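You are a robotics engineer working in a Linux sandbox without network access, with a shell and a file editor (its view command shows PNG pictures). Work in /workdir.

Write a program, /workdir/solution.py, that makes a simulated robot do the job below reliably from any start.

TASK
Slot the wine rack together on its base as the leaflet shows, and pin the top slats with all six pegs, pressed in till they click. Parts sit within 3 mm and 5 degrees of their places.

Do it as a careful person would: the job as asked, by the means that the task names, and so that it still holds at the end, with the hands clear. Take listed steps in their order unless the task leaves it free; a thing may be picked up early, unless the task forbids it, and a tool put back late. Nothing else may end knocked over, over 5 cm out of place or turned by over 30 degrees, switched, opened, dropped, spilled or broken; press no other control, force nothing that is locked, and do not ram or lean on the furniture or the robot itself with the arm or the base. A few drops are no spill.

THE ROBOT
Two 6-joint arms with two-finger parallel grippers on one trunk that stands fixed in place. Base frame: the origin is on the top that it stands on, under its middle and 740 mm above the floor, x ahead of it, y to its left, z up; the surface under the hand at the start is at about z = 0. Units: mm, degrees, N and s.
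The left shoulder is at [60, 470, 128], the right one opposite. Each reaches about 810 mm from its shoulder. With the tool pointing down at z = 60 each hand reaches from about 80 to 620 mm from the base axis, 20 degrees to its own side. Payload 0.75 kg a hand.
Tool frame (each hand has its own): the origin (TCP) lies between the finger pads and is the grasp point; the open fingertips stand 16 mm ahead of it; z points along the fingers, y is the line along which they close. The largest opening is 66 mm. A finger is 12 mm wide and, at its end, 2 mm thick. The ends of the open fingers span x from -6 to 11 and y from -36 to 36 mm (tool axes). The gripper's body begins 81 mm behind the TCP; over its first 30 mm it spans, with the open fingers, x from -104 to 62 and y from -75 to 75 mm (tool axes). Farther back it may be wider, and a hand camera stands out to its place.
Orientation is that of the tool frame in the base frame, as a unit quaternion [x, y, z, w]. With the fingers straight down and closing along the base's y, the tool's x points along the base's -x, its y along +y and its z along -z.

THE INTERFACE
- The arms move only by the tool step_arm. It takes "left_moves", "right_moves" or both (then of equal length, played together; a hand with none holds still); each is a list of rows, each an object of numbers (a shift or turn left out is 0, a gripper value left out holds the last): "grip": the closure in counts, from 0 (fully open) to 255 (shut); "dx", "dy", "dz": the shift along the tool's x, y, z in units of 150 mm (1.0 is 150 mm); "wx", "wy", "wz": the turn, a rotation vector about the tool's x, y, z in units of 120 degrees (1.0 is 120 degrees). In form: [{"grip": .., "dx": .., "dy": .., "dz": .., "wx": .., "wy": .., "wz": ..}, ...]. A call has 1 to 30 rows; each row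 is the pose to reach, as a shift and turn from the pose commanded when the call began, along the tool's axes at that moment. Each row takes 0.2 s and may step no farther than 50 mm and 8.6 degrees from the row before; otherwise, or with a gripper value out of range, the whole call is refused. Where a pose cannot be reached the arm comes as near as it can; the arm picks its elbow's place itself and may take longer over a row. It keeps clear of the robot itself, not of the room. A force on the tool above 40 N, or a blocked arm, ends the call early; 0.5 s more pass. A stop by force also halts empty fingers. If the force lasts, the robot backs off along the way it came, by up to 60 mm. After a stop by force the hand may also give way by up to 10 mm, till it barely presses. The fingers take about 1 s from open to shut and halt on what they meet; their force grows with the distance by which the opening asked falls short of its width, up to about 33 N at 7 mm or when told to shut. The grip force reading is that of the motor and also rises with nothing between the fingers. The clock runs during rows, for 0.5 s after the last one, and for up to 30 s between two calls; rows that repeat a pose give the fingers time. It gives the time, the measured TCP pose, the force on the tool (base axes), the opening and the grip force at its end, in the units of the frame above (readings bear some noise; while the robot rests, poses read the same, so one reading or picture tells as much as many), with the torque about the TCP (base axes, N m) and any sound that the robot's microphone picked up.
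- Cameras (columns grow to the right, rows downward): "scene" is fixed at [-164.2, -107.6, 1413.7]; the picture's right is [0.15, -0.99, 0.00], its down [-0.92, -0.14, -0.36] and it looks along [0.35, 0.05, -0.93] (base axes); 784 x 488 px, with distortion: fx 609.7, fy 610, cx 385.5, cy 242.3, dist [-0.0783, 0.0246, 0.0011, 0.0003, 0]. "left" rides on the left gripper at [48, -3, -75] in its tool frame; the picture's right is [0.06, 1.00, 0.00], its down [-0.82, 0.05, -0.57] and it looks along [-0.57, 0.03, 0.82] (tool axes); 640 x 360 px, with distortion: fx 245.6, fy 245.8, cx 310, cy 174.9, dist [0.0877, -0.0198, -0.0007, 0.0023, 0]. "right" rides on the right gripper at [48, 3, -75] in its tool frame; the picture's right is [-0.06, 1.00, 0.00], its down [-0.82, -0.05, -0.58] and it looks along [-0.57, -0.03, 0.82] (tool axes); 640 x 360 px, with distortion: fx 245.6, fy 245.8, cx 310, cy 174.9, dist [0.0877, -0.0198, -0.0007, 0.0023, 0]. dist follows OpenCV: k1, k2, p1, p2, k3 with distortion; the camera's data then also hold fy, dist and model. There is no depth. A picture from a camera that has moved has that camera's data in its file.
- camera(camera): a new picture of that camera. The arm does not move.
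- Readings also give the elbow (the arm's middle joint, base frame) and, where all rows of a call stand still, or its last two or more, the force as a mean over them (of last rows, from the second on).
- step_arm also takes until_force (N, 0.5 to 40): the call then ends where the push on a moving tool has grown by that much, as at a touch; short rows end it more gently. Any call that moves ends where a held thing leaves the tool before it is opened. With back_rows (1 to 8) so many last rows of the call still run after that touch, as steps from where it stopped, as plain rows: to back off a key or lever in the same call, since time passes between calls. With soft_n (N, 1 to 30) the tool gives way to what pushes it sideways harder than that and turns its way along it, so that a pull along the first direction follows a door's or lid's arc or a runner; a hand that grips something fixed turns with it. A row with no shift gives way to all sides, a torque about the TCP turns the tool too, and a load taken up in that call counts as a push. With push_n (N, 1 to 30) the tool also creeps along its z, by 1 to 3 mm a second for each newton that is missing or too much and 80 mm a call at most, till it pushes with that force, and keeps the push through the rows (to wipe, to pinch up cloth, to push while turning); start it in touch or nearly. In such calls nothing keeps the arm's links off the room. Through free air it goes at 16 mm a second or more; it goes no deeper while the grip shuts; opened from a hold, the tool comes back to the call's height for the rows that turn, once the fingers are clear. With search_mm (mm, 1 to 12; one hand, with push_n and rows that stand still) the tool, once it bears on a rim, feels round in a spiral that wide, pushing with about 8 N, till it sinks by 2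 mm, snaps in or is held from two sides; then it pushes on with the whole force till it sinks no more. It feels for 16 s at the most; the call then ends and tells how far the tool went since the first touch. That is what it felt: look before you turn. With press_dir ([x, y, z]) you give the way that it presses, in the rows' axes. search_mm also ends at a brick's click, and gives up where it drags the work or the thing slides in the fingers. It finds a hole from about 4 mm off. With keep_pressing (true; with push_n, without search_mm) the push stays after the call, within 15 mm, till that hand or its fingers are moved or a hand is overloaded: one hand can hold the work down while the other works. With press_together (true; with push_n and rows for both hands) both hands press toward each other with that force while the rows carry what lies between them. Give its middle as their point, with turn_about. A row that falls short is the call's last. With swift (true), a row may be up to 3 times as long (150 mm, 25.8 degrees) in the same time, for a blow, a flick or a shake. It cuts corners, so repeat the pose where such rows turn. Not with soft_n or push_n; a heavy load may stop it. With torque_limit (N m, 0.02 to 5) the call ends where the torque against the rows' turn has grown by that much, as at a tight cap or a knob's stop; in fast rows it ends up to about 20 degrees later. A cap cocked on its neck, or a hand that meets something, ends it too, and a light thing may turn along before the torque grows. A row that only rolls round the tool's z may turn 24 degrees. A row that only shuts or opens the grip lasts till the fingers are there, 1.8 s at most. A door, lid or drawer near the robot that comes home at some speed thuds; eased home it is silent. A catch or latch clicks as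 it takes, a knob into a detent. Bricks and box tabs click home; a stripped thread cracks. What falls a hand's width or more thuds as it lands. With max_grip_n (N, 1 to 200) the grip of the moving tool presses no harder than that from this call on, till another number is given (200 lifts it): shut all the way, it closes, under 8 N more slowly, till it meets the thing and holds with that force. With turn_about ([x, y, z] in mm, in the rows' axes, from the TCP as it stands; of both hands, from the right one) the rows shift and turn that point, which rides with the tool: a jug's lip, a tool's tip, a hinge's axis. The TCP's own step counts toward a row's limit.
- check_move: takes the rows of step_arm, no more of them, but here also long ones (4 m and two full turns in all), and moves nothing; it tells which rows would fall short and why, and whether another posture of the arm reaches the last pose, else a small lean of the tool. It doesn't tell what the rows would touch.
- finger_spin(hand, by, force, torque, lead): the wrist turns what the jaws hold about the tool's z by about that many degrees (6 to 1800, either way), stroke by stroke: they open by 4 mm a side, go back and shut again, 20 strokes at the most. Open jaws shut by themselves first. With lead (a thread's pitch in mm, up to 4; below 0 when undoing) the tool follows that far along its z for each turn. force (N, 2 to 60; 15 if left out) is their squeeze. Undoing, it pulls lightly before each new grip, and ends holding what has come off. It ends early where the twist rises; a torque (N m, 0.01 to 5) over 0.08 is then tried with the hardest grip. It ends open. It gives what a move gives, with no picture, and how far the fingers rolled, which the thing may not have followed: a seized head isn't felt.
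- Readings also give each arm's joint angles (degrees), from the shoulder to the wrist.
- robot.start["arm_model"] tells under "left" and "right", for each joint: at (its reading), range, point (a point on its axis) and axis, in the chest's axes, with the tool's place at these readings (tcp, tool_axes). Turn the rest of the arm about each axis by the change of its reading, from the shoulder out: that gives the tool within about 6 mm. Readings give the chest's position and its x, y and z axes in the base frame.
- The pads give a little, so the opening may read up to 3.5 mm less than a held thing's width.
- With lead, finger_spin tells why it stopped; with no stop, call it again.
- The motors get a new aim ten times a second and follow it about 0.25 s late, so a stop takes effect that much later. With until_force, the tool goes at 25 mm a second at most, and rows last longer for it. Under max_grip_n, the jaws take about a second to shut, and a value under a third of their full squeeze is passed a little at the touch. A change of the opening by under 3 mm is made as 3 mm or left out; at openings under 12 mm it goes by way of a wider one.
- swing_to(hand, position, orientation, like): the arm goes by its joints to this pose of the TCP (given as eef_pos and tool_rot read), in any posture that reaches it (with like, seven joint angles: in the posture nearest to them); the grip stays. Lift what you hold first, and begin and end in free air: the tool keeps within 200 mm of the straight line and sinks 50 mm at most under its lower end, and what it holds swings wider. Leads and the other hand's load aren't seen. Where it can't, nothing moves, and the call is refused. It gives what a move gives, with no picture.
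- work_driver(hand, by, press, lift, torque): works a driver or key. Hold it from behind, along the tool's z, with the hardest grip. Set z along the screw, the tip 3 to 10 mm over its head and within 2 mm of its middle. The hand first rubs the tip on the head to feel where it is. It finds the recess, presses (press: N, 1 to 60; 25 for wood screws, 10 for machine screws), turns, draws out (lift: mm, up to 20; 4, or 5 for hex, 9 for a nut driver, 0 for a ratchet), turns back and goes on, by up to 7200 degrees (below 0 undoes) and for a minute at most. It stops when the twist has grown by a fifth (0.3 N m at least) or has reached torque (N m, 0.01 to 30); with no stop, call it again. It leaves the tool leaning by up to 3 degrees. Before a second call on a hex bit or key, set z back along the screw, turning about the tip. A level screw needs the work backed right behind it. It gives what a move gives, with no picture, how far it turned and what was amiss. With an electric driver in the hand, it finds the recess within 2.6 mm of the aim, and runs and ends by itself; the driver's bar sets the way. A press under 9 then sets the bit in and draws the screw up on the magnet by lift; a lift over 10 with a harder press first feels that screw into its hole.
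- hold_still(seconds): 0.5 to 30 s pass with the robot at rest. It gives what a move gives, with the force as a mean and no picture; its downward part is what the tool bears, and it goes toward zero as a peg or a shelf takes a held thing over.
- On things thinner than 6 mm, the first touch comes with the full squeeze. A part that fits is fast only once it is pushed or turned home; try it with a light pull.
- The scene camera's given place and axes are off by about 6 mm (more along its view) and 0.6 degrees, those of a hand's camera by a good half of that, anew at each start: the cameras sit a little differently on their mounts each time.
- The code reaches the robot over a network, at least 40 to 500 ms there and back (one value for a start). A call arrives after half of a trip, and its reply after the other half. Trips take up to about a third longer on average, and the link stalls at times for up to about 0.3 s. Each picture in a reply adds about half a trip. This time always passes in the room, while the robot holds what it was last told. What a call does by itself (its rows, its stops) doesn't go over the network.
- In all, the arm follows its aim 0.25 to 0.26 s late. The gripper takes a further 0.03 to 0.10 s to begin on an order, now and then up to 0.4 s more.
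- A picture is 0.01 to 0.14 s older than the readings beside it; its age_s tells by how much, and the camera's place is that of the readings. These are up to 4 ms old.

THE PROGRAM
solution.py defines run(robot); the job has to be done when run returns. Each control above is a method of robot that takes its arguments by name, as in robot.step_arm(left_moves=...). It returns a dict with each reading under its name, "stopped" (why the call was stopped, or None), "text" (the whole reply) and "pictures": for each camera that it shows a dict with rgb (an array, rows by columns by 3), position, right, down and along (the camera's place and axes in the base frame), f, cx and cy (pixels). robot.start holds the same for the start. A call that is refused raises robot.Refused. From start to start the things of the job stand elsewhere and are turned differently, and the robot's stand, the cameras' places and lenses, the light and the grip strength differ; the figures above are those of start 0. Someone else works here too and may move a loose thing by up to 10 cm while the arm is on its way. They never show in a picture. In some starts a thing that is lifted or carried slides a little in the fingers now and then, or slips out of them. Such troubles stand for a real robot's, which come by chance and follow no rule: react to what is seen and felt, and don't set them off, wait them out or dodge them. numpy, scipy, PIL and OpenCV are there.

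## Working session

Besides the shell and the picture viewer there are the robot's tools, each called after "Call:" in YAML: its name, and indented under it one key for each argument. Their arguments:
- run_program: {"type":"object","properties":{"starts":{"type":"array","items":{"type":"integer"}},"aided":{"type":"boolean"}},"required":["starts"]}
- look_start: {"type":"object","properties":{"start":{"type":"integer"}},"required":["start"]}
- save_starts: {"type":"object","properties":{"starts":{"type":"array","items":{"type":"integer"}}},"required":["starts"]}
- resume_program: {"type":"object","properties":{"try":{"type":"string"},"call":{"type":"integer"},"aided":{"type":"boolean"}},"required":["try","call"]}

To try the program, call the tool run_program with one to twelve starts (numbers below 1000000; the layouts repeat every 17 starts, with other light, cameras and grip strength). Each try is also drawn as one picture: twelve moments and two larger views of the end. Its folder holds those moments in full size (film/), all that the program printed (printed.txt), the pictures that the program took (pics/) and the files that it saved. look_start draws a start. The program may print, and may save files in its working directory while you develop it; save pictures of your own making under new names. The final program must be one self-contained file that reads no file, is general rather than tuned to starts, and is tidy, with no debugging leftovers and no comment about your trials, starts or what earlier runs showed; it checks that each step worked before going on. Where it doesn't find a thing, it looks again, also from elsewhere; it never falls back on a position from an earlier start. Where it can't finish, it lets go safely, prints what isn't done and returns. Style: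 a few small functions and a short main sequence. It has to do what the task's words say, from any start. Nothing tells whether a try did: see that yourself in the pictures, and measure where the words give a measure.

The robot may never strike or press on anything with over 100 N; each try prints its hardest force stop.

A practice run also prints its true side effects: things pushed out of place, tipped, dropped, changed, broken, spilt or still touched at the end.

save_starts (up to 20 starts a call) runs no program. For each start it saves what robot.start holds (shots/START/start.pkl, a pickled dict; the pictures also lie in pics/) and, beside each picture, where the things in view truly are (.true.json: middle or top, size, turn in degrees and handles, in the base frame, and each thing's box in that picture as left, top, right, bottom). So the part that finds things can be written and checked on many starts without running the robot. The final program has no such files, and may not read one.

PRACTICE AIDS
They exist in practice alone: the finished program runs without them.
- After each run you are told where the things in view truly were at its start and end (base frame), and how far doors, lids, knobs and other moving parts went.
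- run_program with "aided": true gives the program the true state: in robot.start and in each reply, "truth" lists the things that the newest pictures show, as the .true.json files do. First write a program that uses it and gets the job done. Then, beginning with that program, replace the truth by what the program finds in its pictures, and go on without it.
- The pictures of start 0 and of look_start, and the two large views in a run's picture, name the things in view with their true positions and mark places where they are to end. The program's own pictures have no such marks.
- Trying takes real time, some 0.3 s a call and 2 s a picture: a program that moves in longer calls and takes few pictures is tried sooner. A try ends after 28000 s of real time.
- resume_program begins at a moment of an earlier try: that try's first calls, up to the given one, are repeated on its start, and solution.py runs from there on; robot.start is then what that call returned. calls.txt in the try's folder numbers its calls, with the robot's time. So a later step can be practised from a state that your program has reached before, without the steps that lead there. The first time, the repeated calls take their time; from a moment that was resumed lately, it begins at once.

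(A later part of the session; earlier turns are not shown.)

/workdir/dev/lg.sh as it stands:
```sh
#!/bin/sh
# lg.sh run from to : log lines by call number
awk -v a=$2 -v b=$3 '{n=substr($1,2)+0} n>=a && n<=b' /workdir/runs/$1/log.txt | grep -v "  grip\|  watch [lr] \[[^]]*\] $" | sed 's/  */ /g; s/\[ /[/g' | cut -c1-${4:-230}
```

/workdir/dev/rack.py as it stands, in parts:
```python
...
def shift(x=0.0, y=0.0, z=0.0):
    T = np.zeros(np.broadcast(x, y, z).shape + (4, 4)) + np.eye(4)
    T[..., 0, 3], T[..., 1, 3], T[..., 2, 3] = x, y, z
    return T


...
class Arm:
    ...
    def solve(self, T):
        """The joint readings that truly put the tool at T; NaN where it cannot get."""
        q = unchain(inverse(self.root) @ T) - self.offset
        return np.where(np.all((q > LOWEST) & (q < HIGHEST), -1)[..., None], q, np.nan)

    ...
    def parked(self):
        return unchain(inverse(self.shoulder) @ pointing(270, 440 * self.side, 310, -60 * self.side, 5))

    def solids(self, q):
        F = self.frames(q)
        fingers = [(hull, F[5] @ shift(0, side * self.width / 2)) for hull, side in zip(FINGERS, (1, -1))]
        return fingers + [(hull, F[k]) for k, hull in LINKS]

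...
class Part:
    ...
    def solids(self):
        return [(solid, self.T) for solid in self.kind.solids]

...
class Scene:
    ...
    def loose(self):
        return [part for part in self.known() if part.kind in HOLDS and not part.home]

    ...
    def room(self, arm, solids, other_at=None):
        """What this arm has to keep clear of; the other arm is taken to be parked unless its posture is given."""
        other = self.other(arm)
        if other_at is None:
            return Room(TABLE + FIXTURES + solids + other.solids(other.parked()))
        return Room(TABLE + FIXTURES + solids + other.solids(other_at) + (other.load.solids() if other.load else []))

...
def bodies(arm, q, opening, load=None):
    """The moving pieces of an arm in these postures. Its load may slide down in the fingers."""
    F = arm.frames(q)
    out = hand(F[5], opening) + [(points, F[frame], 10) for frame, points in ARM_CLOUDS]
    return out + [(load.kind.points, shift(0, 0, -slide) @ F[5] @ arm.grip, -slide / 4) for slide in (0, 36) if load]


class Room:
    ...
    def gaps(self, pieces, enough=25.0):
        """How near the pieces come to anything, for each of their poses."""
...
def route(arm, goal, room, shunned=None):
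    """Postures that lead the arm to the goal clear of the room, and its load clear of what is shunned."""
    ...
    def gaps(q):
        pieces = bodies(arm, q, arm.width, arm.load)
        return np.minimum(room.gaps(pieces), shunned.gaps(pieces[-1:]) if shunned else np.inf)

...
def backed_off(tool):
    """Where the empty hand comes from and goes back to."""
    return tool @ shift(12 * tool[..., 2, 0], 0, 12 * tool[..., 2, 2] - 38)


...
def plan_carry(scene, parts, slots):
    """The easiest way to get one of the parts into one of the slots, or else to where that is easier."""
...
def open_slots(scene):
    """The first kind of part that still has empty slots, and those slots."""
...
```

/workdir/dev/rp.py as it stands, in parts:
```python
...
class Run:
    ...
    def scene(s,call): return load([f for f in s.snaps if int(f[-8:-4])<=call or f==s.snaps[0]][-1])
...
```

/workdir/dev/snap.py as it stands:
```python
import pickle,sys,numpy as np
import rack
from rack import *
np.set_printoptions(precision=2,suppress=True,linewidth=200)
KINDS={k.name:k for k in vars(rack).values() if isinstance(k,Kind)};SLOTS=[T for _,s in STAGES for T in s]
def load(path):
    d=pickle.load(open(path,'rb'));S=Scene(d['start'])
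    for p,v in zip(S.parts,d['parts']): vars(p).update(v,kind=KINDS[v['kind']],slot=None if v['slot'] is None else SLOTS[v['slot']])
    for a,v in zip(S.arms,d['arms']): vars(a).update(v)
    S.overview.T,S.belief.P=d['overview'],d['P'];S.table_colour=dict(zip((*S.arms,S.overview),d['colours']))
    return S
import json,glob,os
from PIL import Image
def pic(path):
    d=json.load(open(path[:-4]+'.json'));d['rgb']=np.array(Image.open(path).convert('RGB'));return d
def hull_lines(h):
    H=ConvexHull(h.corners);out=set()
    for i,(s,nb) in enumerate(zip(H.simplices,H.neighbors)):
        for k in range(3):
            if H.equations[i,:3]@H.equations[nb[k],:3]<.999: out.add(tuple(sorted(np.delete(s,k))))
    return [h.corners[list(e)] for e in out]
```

```bash
cd /workdir; for s in 2 3 4 5; do echo "== $s"; grep "DROP\|PUSH\|MISSING\|find\|PRINT\|LOST\|chase" runs/027_start$s/log.txt | sed 's/  */ /g' | cut -c1-170 | awk '{k=$3 $4; if(k!=p) print; p=k}' | tail -n +2 | head -32; done
```

```text
== 2
[258 512s] DROP at [ 384.5 -145.9 187.7]
[260 514s] PRINT Trying again, as the drilled board is not in the hand
[271 525s] find d4?
[334 726s] MISSING ['d4']
[340 747s] chase p1
[340 747s] chase d5
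[340 747s] look r:0.27 s:0.70 | p1 [13.7 -1.8 0. ] 0.16/106 ; d5 LOST(0.11/176) ; s11 [-0. 0. 0.] 0.49/53
[340 747s] PRINT Trying again, as something has been moved
[350 755s] find d4[ 307 -151] d5?
[356 775s] find d5?
[422 992s] MISSING ['d5']
== 3
[108 171s] DROP at [366.2 100.7 191.1]
[110 174s] PRINT Trying again, as the rail is not in the hand
[121 183s] find r7?
[183 344s] MISSING ['r7']
[259 469s] chase n3
[293 515s] chase b0
[316 544s] PRINT Trying again, as the notched board does not go in
[329 563s] chase b0
[329 563s] PRINT Trying again, as the base cannot be made out
[362 617s] chase n3
[362 617s] look l:0.40 | n3 LOST(0.43/82) ; s11 [-0. -0. -0.] 0.00/35
[368 629s] find n3[378 243] r7?
[374 643s] find r7?
[444 827s] MISSING ['r7']
== 4
[124 204s] chase r7
[150 238s] PRINT Trying again, as the arm was stopped: stopped in row 8 (left hand): the held thing left the tool; the commanded pose is now the measured one
[161 245s] find r9[381 268]
[247 383s] DROP at [313.7 37.9 180.4]
[249 385s] PRINT Trying again, as the notched board is not in the hand
[260 393s] find n2?
[274 422s] find n2[336 81]
[276 431s] PRINT Trying again, as no way for the left arm
[492 774s] DROP at [426.4 265.1 255.6]
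[494 777s] PRINT Trying again, as the slat is not in the hand
[505 784s] find s12[428 264]
[559 869s] PRINT Trying again, as the slat cannot be pushed free
[615 1182s] PRINT Not in place: slat, peg, peg, peg, peg, peg, peg
== 5
[46 84s] PRINT Trying again, as the peg is not in the hand
[58 94s] find p14?
[64 106s] find p14[585 69]
[277 471s] DROP at [440.2 348.5 240.1]
[279 474s] PRINT Trying again, as the rail is not in the hand
[290 481s] find r9?
[297 498s] find r9[551 324]
[357 619s] DROP at [ 335.1 -164.3 148.1]
[359 621s] PRINT Trying again, as the drilled board is not in the hand
[371 631s] find d5[ 331 -149]
[375 643s] chase d5
[375 643s] look r:0.39 s:0.88 | d5 LOST(0.12/169)
[375 643s] PRINT Trying again, as something has been moved
[386 652s] find d5?
[393 668s] find d5[ 328 -158]
[484 837s] DROP at [401.4 203.4 317.9]
[486 839s] PRINT Trying again, as the slat is not in the hand
[497 847s] find s12?
[515 890s] find s12[104 35]
[521 908s] chase d5
[529 926s] chase s12
[529 926s] look l:0.61 r:0.81 | d5 [ 0.3 -1. -0.8] 0.66/78 ; s10 [-0.5 0.5 0.7] 0.83/291 ; s12 LOST(0.00/110) ; inhand [ 1.2 -0.4 0.4 0.4 -0.2 -0.3]
[544 942s] PRINT Trying again, as the slat has not stayed in its place
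[555 955s] find s12?
[619 1124s] MISSING ['s12']
[619 1124s] PUSH d5 [422.1 6. 200. ] left [446.2 43.1 178.5] [459.5 -7.2 178.5] -> [430.5 -31.3 200. ]
[633 1164s] chase b0
[633 1164s] PUSH d5 [422.1 -43.1 198. ] right [336.2 -13.1 176.7] [ 340.6 -104.4 176.7] -> [ 427.6 -101.1 198. ]
[638 1182s] chase d5
[638 1182s] chase s10
[638 1182s] look r:0.23 s:0.61 | d3 [ 0.1 0.2 -0.2] 0.44/56 ; n4 [-0. 0.3 -0.4] 0.06/83 ; d5 LOST(0.05/219) ; r6 [ 0. 0.4 -0.3] 0.40/43 ; r8 [ 0. 0.3 -0.3] 0.21/86 ; r9 [
[638 1182s] PRINT Trying again, as something has been moved
```

```bash
cd /workdir && for s in 6 7 8 9; do echo "== $s"; grep "DROP\|PUSH\|MISSING\|find\|PRINT\|LOST" runs/027_start$s/log.txt | sed 's/  */ /g' | cut -c1-130 | awk '{k=$3 $4; if(k!=p) print; p=k}' | tail -n +2 | head -22; done; cat dev/pm.py; grep camera runs/027_start2/calls.txt | awk '$1>265 && $1<300 {printf "%s ",$1}'
```

```text
== 6
[184 321s] DROP at [397. 212.8 124.3]
[186 323s] PRINT Trying again, as the rail is not in the hand
[198 335s] find r9[382 220]
[202 346s] look l:0.59 s:0.73 | r9 LOST(0.33/178) ; l13 [ 1.3 -5.4 -0. ] 0.25/60
[202 346s] PRINT Trying again, as something has been moved
[211 352s] find r9[397 210]
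[394 679s] DROP at [140.7 -34.7 161.3]
[396 681s] PRINT Trying again, as the slat is not in the hand
[407 690s] find s10[140 -36]
[490 858s] DROP at [ 416.2 -257.3 169.6]
[492 860s] PRINT Trying again, as the peg is not in the hand
[504 871s] find p16?
[509 879s] find p16[ 424 -192]
[704 1249s] PRINT Trying again, as the peg has not clicked
[866 1520s] PRINT Not in place: peg
== 7
[124 224s] DROP at [ 316.6 -163.8 171. ]
[126 226s] PRINT Trying again, as the notched board is not in the hand
[137 235s] find n3[ 303 -151]
[149 262s] PRINT Trying again, as the notched board is not in the hand
[160 271s] find n3[ 323 -150]
[164 282s] look r:0.63 s:0.73 | n3 LOST(0.22/140)
[164 282s] PRINT Trying again, as something has been moved
[174 290s] find n3[ 322 -148]
[245 442s] DROP at [329.3 147. 235. ]
[247 444s] PRINT Trying again, as the rail is not in the hand
[258 453s] find r7?
[318 618s] MISSING ['r7']
[344 673s] look l:0.71 r:0.72 | n2 [-0.2 -0.2 0. ] 0.27/56 ; r8 [ 0.8 -1.2 0.4] 0.79/272 ; p16 LOST(0.06/26) ; inhand [-0.2 1. -0.
[352 684s] PRINT Trying again, as the rail has not stayed in its place
[363 699s] find r7[271 250] p16[ 628 -202]
[392 763s] PRINT Trying again, as no room for the left arm
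[411 797s] look l:0.74 r:0.53 | n2 LOST(0.07/156) ; r6 [-0. -0.2 0. ] 0.00/33 ; r7 [-0.6 0.2 0.3] 0.93/265 ; r9 [-0. 0. 0.] 0.26/7
[426 817s] find n2?
[484 975s] MISSING ['n2']
== 8
[64 116s] DROP at [446. 240.4 174.1]
[66 118s] PRINT Trying again, as the rail is not in the hand
[77 126s] find r8?
[143 294s] MISSING ['r8']
[231 441s] DROP at [309.7 -26.3 174.6]
[233 444s] PRINT Trying again, as the notched board is not in the hand
[244 453s] find n2? r8[426 271]
[322 649s] MISSING ['n2']
== 9
[111 194s] DROP at [390.6 275.2 128.7]
[113 196s] PRINT Trying again, as the rail is not in the hand
[124 204s] find r6[413 281]
[209 357s] DROP at [152.1 -58.6 114.1]
[211 360s] PRINT Trying again, as the notched board is not in the hand
[223 371s] find n5[154 -43]
[318 535s] DROP at [ 399.8 -157.1 212.1]
[320 538s] PRINT Trying again, as the drilled board is not in the hand
[331 546s] find d3[ 399 -148]
[336 560s] look r:0.53 s:0.76 | d3 LOST(0.25/196)
[336 560s] PRINT Trying again, as something has been moved
[347 570s] find d3[ 400 -157]
[350 580s] look r:0.69 s:0.77 | d3 LOST(0.48/139)
[350 580s] PRINT Trying again, as something has been moved
[360 588s] find d3[ 399 -154]
[462 793s] DROP at [355.8 109.7 299.8]
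[464 796s] PRINT Trying again, as the slat is not in the hand
[475 804s] find s12[339 116]
[484 824s] PRINT Trying again, as no room for the right arm
[527 884s] look l:0.73 s:0.74 | s12 LOST(0.12/96)
[527 884s] PRINT Trying again, as something has been moved
[536 890s] find s12[336 123]
import sys
sys.path.insert(0,'/workdir/dev')
from rp import *
R=Run(sys.argv[1]);ims=[]
for n in map(int,sys.argv[2:]):
    k=min(R.pics,key=lambda c:abs(c-n));im=cv2.imread(R.pics[k]);im=cv2.resize(im,(640,int(im.shape[0]*640/im.shape[1])))
    im=cv2.copyMakeBorder(im,0,400-im.shape[0],0,0,0);cv2.putText(im,'%d %s'%(k,R.pics[k].split('_')[-1]),(5,20),0,.7,(0,255,255),2);ims.append(im)
while len(ims)%2: ims.append(ims[0]*0)
cv2.imwrite('/tmp/p.png',np.vstack([np.hstack(ims[i:i+2]) for i in range(0,len(ims),2)]))
266 267 268 269 270 271 272 277 278 281 284 285 288 292 293 297 
```

```bash
cd /workdir/dev && python3 pm.py 027_start2 269 277 278 284 285 292; cp /tmp/p.png /tmp/p1.png; python3 pm.py 027_start8 75 83 84 90 91 97; cp /tmp/p.png /tmp/p2.png
```

```text
(no output)
```

View /tmp/p1.png

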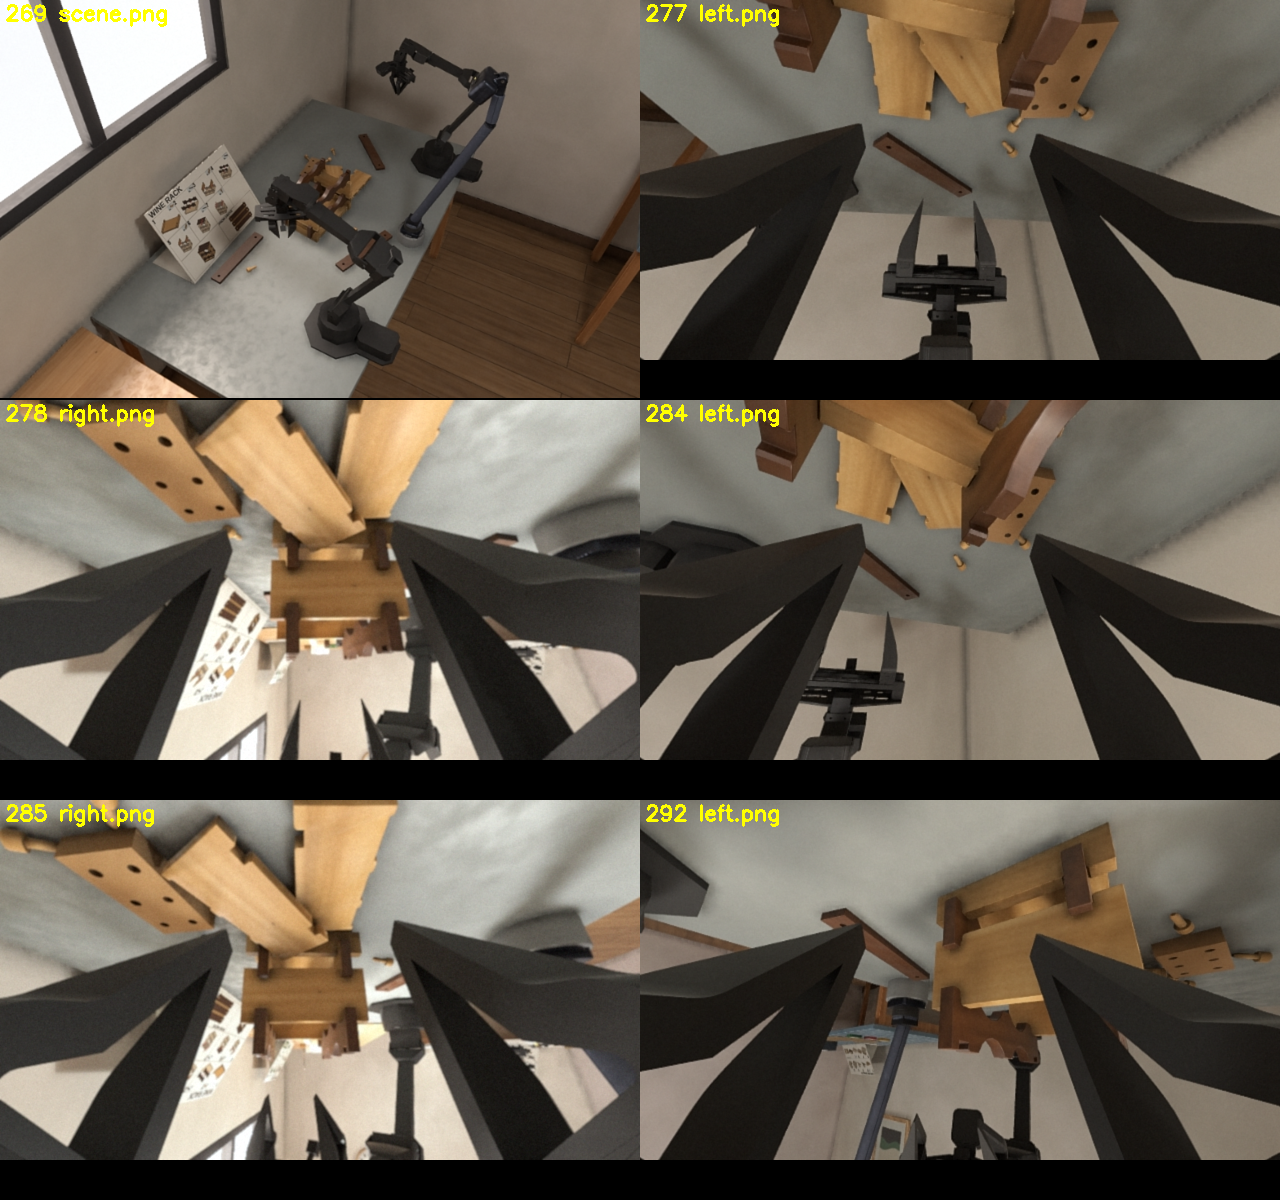

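View /tmp/p2.png

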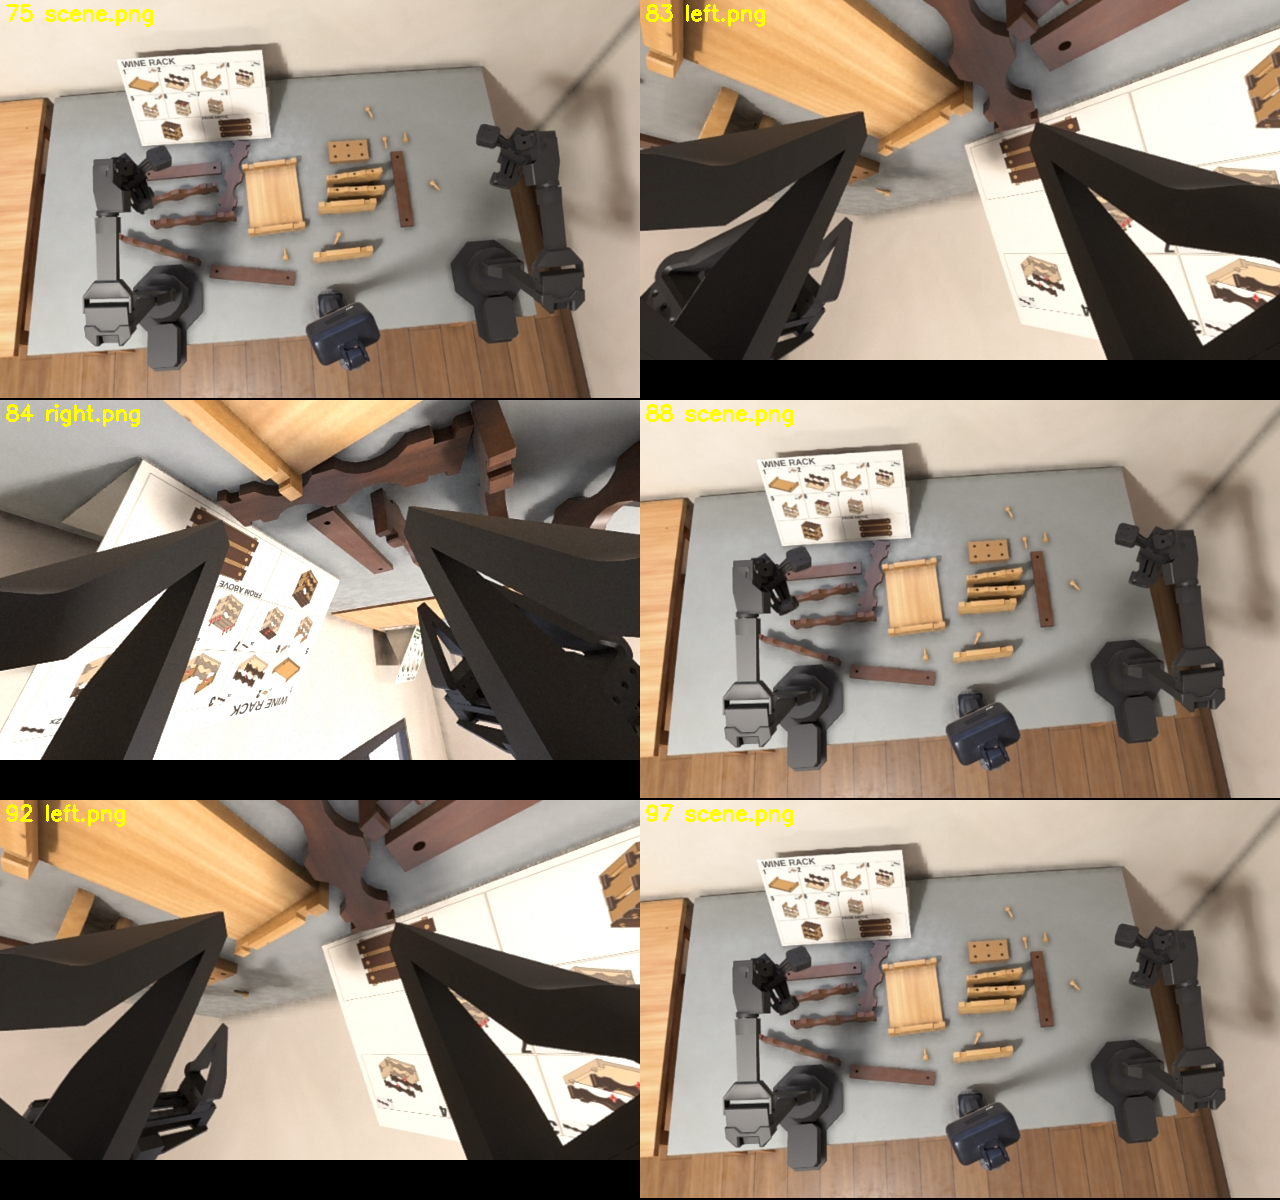

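```bash
cd /workdir && grep "CARRY\|PRESS\|bear\|snap\|pressed\|PRINT" runs/027_start6/log.txt | awk '{n=substr($1,2)+0} n>=660' | sed 's/  */ /g' | cut -c1-150 | head -70;  dev/lg.sh 027_start6 690 706
```

```text
[661 1178s] CARRY right p18 [ 499. -383.3 6.5] -> [448.5 20.6 251.9] slot cost 3.0 lean 25/55 at [-7. -0. 41.3] cpu 70
[687 1217s] PRESS p18
[698 1240s] bear l 12 err [ 0.5 3.4 -0. ] F [ 4.5 -3.9 10.6] lean 40
[699 1242s] bear l 22 err [-1.5 5.1 1.4] F [ 3.2 -3.9 19.5] lean 40
[700 1243s] bear l 25 err [-1.6 5.3 2.7] F [ 4.1 -4. 23. ] lean 40
[701 1245s] bear l 28 err [-1.8 5.3 3. ] F [ 2.8 -2.6 24.4] lean 40
[702 1247s] bear l 31 err [-3.2 5.8 -1.9] F [ 5.1 -5.7 23.7] lean 40
[703 1249s] TEXT ['heard: snap']
[704 1249s] PRINT Trying again, as the peg has not clicked
[712 1261s] PRESS p18
[720 1280s] bear l 12 err [-2.2 0.8 -0.2] F [ 5.2 -7.5 11.7] lean 40
[721 1281s] bear l 22 err [-3. 2.4 0. ] F [ 6.9 -8.3 19.4] lean 40
[722 1283s] bear l 25 err [-3.1 2.9 -0.1] F [ 3.4 -5.6 20.1] lean 40
[723 1285s] bear l 28 err [-2.7 3.1 -0.2] F [ 2.7 -3.4 23.8] lean 40
[724 1286s] bear l 31 err [-2.8 3.2 -0.3] F [ 7.9 -9.2 30. ] lean 40
[726 1289s] PRINT Trying again, as the peg has not clicked
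[735 1304s] PRESS p18
[743 1323s] bear l 12 err [-0.7 1.8 -0.9] F [ 5.3 -6.6 11.9] lean 40
[744 1324s] bear l 22 err [-1.9 3.1 -0. ] F [ 3.7 -4.9 17. ] lean 40
[745 1326s] bear l 25 err [-2.3 3.5 -0.2] F [ 5.9 -5.8 20.7] lean 40
[746 1328s] bear l 28 err [-2.2 3.6 -0.2] F [ 6.7 -6.9 23.3] lean 40
[747 1330s] bear l 31 err [-2.5 3.8 -0.6] F [ 3.1 -4. 23.9] lean 40
[749 1332s] PRINT Trying again, as the peg has not clicked
[758 1347s] PRESS p18
[765 1363s] bear l 12 err [-1.7 1.7 -0.9] F [ 5.8 -7.5 11.2] lean 40
[766 1364s] bear l 22 err [-2.7 2.6 -0.1] F [ 7.4 -8.7 19.6] lean 40
[767 1366s] bear l 25 err [-2.5 2.9 -0.2] F [ 5.1 -6.1 20. ] lean 40
[768 1368s] bear l 28 err [-2.8 3.3 -0.5] F [ 5. -7.2 22.5] lean 40
[769 1370s] bear l 31 err [-2.9 3.3 -0.6] F [ 8.8 -10.4 29. ] lean 40
[771 1372s] PRINT Trying again, as the peg has not clicked
[779 1384s] PRESS p18
[787 1401s] bear l 12 err [-0.9 1.9 -0.9] F [ 4.4 -6.1 11.7] lean 40
[788 1403s] bear l 22 err [-1.9 2.6 -0.3] F [ 7.6 -8.9 19.8] lean 40
[789 1404s] bear l 25 err [-1.9 3.4 -0.2] F [ 5.8 -6.7 19.7] lean 40
[790 1406s] bear l 28 err [-2.2 3.7 -0.4] F [ 3.7 -4.2 19.9] lean 40
[791 1408s] bear l 31 err [-2.2 3.8 -0.5] F [ 5.7 -5.7 26. ] lean 40
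[793 1410s] pressed True
[793 1410s] CARRY right p17 [ 553.2 -154.4 6.5] -> [136.8 -52. 6.5] relay cost 8.9 lean 15/15 at [-10.3 -0. 34.8] cpu 75
[810 1446s] CARRY left p17 [136.2 -50.2 6.5] -> [442. 78.9 251.9] slot cost 2.9 lean 20/60 at [-10.6 -0. 34.9] cpu 76
[812 1453s] PRINT Trying again, as no way for the left arm
[817 1458s] CARRY left p17 [136.1 -50.2 6.5] -> [441.9 78.9 251.9] slot cost 3.5 lean 20/60 at [-7.4 -0. 40.5] cpu 80
[817 1458s] PRINT Trying again, as no way for the left arm
[822 1463s] CARRY right p17 [136.1 -50.2 6.5] -> [441.9 78.8 251.9] slot cost 3.7 lean 20/60 at [-7.4 -0. 40.5] cpu 82
[823 1465s] PRINT Trying again, as no way for the right arm
[828 1470s] CARRY left p17 [136.1 -50.2 6.5] -> [441.8 78.8 251.9] slot cost 4.9 lean 20/60 at [-10.6 -0. 34.9] cpu 86
[828 1470s] PRINT Trying again, as no way for the left arm
[833 1475s] CARRY left p17 [136.1 -50.1 6.5] -> [441.9 78.8 251.9] slot cost 5.5 lean 20/60 at [-7.4 -0. 40.5] cpu 88
[833 1475s] PRINT Trying again, as no way for the left arm
[838 1481s] CARRY right p17 [136.1 -50.1 6.5] -> [441.9 78.7 251.9] slot cost 5.7 lean 20/60 at [-7.4 -0. 40.5] cpu 91
[838 1481s] PRINT Trying again, as no way for the right arm
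[843 1486s] CARRY left p17 [136.1 -50.1 6.5] -> [441.9 78.7 251.9] slot cost 6.9 lean 20/60 at [-10.6 -0. 34.9] cpu 94
[843 1486s] PRINT Trying again, as no way for the left arm
[848 1492s] CARRY left p17 [136.1 -50.1 6.5] -> [441.9 78.7 251.9] slot cost 7.5 lean 20/60 at [-7.4 -0. 40.5] cpu 97
[848 1492s] PRINT Trying again, as no way for the left arm
[853 1497s] CARRY right p17 [136.1 -50.1 6.5] -> [441.9 78.6 251.9] slot cost 7.7 lean 20/60 at [-7.4 -0. 40.5] cpu 100
[853 1497s] PRINT Trying again, as no way for the right arm
[866 1520s] PRINT Not in place: peg
[690 1227s] travel l [444.6 28.1 311.6] err [0.5 0.2 1. ]
[693 1232s] look r:0.89 | 
[694 1234s] straight l d [0.4 0.2 -19.7] err [-1.2 -0.3 -0.3] [-0.1 0.2 0. ] F [6.1 -7.5 3.4] 
[695 1236s] straight l d [1.2 0.3 0.3] err [1.8 0.5 0.8] [0.3 -0. -0.2] F [-5. 5.6 -3.9] 
[696 1237s] straight l d [-1.8 -0.5 -0.8] err [-0.9 -0.7 -1.1] [-0.3 -0.1 0. ] F [-2.6 3.4 -2.7] 
[697 1238s] straight l d [0.9 0.7 1.1] err [0.6 0.4 -0.7] [-0. 0.2 -0.1] F [3. -4.2 1.6] 
[698 1240s] bear l 12 err [0.5 3.4 -0. ] F [4.5 -3.9 10.6] lean 40
[699 1242s] bear l 22 err [-1.5 5.1 1.4] F [3.2 -3.9 19.5] lean 40
[700 1243s] bear l 25 err [-1.6 5.3 2.7] F [4.1 -4. 23. ] lean 40
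[701 1245s] bear l 28 err [-1.8 5.3 3. ] F [2.8 -2.6 24.4] lean 40
[702 1247s] bear l 31 err [-3.2 5.8 -1.9] F [5.1 -5.7 23.7] lean 40
[703 1249s] TEXT ['heard: snap']
[703 1249s] straight l d [3.2 -5.8 38.8] err [-0.3 -0.5 1.6] [0. -0.2 0.1] F [-4.9 4.6 -4.1] 
[704 1249s] look r:0.89 | p18 [-0.9 0.7 -7. ] 0.69/33
[704 1249s] PRINT Trying again, as the peg has not clicked
[704 1249s] RECOVER
```

```bash
cd /workdir/dev && cat > rt.py <<'E'
from rp import *
import rack
def test(run,call):
    r=Run(run);S=r.scene(call);kind,slots=open_slots(S)
    for a in S.arms: a.q=a.parked();a.load=None
    for n in range(4):
        p=plan_carry(S,[p for p in S.loose() if p.kind is kind],slots);a=p.arm;a.width=p.opening
        goal=a.solve(backed_off(p.part.T@p.tool));room=S.room(a,S.solids());t=time.process_time()
        try: w=len(route(a,goal,room))
        except NoWay: w=None
        up=a.solve(shift(0,0,np.arange(0,301,30.))@backed_off(p.part.T@p.tool));ok=~np.isnan(up).any(1)
        print(a.name,goal,a.q,w,'%.1fs'%(time.process_time()-t),room.gaps(bodies(a,up[ok],a.width)),(p.part.T@p.tool)[:3,2].round(2).tolist())
        p.part.failed_holds.append((a,p.tool))
if __name__=='__main__': test('027_start6',810)
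E
python3 rt.py; cd ..; dev/lg.sh 027_start4 272 300 170;  dev/lg.sh 027_start0 165 185 190
```

```text
left [-78.4  20.8  95.3  -8.8  44.5  16.3] [ -4.2 -27.5 100.6  -4.3 104.   54.6] None 2.8s [10.  10.1  3.3 -0.6  4.9 10.4 10.4 10.4 10.4 10.4] [-0.01, -0.34, -0.94]
right [81.6 38.8 64.8 -3.7 96.5 -5.6] [  4.2 -27.5 100.6   4.3 104.  -54.6] None 2.2s [ 6.8  8.1  2.3 -2.9  2.5] [-0.01, -0.34, -0.94]
left [ -78.2   20.    97.1   -9.    43.6 -163.3] [ -4.2 -27.5 100.6  -4.3 104.   54.6] None 2.0s [ 6.8  8.1  2.3 -2.9  2.5 10.7 10.7 10.7 10.7 10.7 10.7] [-0.01, -0.34, -0.94]
left [-78.4  20.8  95.3  -8.8  44.5  16.3] [ -4.2 -27.5 100.6  -4.3 104.   54.6] None 2.7s [10.  10.1  3.3 -0.6  4.9 10.4 10.4 10.4 10.4 10.4] [-0.01, -0.34, -0.94]
[274 422s] find n2[336 81]
[274 422s] CARRY left n2 [336.3 80.6 83.6] -> [503.2 311.2 38. ] relay cost 8.2 lean 90/20 at [-33. -0. 47.1] cpu 45
[275 430s] travel r [268.1 -443. 311.9] err [-1.4 0.2 1. ]
[276 431s] PRINT Trying again, as no way for the left arm
[276 431s] RECOVER
[278 436s] travel l [271.1 434.1 311.4] err [-1.9 -1.3 -0.5]
[282 437s] look s:0.75 l:0.79 r:0.80 | r9 [-0.1 0. 0. ] 0.46/97
[282 437s] CARRY left n2 [336.3 80.6 83.6] -> [509.6 312.6 38. ] relay cost 9.1 lean 90/10 at [-3.2 -0. 46.6] cpu 48
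[282 437s] PRINT Trying again, as no way for the left arm
[282 437s] RECOVER
[287 441s] look s:0.74 l:0.79 r:0.80 | r9 [-0.1 -0. 0. ] 0.43/96 ; p18 [0. -0. 0.] 0.49/39
[287 441s] CARRY left n2 [336.2 80.6 83.6] -> [508.4 296.6 38. ] relay cost 9.7 lean 90/20 at [-33. -0. 47.1] cpu 50
[287 441s] PRINT Trying again, as no way for the left arm
[287 441s] RECOVER
[292 445s] look s:0.75 l:0.78 r:0.80 | r9 [-0. -0. 0.] 0.43/96
[292 445s] CARRY left n2 [336.2 80.6 83.6] -> [512.6 241.2 38. ] relay cost 10.0 lean 90/20 at [-1.3 -0. 69.8] cpu 52
[295 453s] travel l [354.8 147.1 83. ] err [1.9 0.1 -0.5]
[297 453s] look l:0.70 s:0.73 | 
[298 455s] straight l d [-3.8 -38.4 1.2] err [-0.1 -0.1 0.1] [-0.1 0.1 -0.4] F [-3.8 2. 2.5] CONTACT
[300 458s] straight l d [0. 0. 55.] err [0.7 -0.2 -0.7] [0. -0.1 0.1] F [2.1 -2.1 -5. ] 
[166 311s] look r:0.71 l:0.76 | feet [0.2 1.8 -0.1 0.2 1.4 0.3]
[168 320s] travel l [270.4 444.7 309.6] err [0.4 -0.9 -1.1]
[169 324s] travel r [268. -441.2 311.2] err [-0.1 0.3 0.5]
[172 324s] find r9[414 11]
[172 324s] CARRY left r8 [278.8 294.9 28.1] -> [413.7 11.1 47.9] slot cost 2.8 lean 10/10 at [-3.2 -0. 25.4] cpu 28
[174 333s] travel l [280.7 284.4 76.8] err [-0.4 -1. 1.9]
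[176 333s] look l:0.92 s:0.81 | 
[177 337s] straight l d [-1.1 6.9 -50.7] err [0.9 -0.2 0.3] [0.1 -0.2 0.1] F [0.6 -0.8 2.1] CONTACT
[179 341s] straight l d [0. 0. 55.] err [-0.1 1.5 -2.3] [0.1 0.5 -0.3] F [-0.7 -0.7 -5. ] 
[179 341s] PRINT Trying again, as no room for the left arm
[179 341s] RECOVER
[181 343s] travel l [280.5 293.3 127.9] err [-0.3 0.2 -2.1]
[183 347s] travel l [297.7 273.8 81.4] err [-0. -0.1 0.9]
```

```bash
cd /workdir; mkdir -p bak/src_027 && cp src/* bak/src_027/; ls; wc -l src/*; cat dev/cfg.json
```

```text
bak
build.py
dev
e
pics
runs
shots
solution.py
src
start0
v
   86 src/a_math.py
  148 src/b_shapes.py
  161 src/c_arm.py
  289 src/d_vision.py
  360 src/e_find.py
  239 src/f_plan.py
  228 src/g_rack.py
  182 src/h_robot.py
  350 src/i_job.py
 2043 total
{"drop":["rail","notched board","drilled board","slat","peg"],"dropp":0.3,"dropat":[0,0.9],"misses":2,"overlays":false}
```

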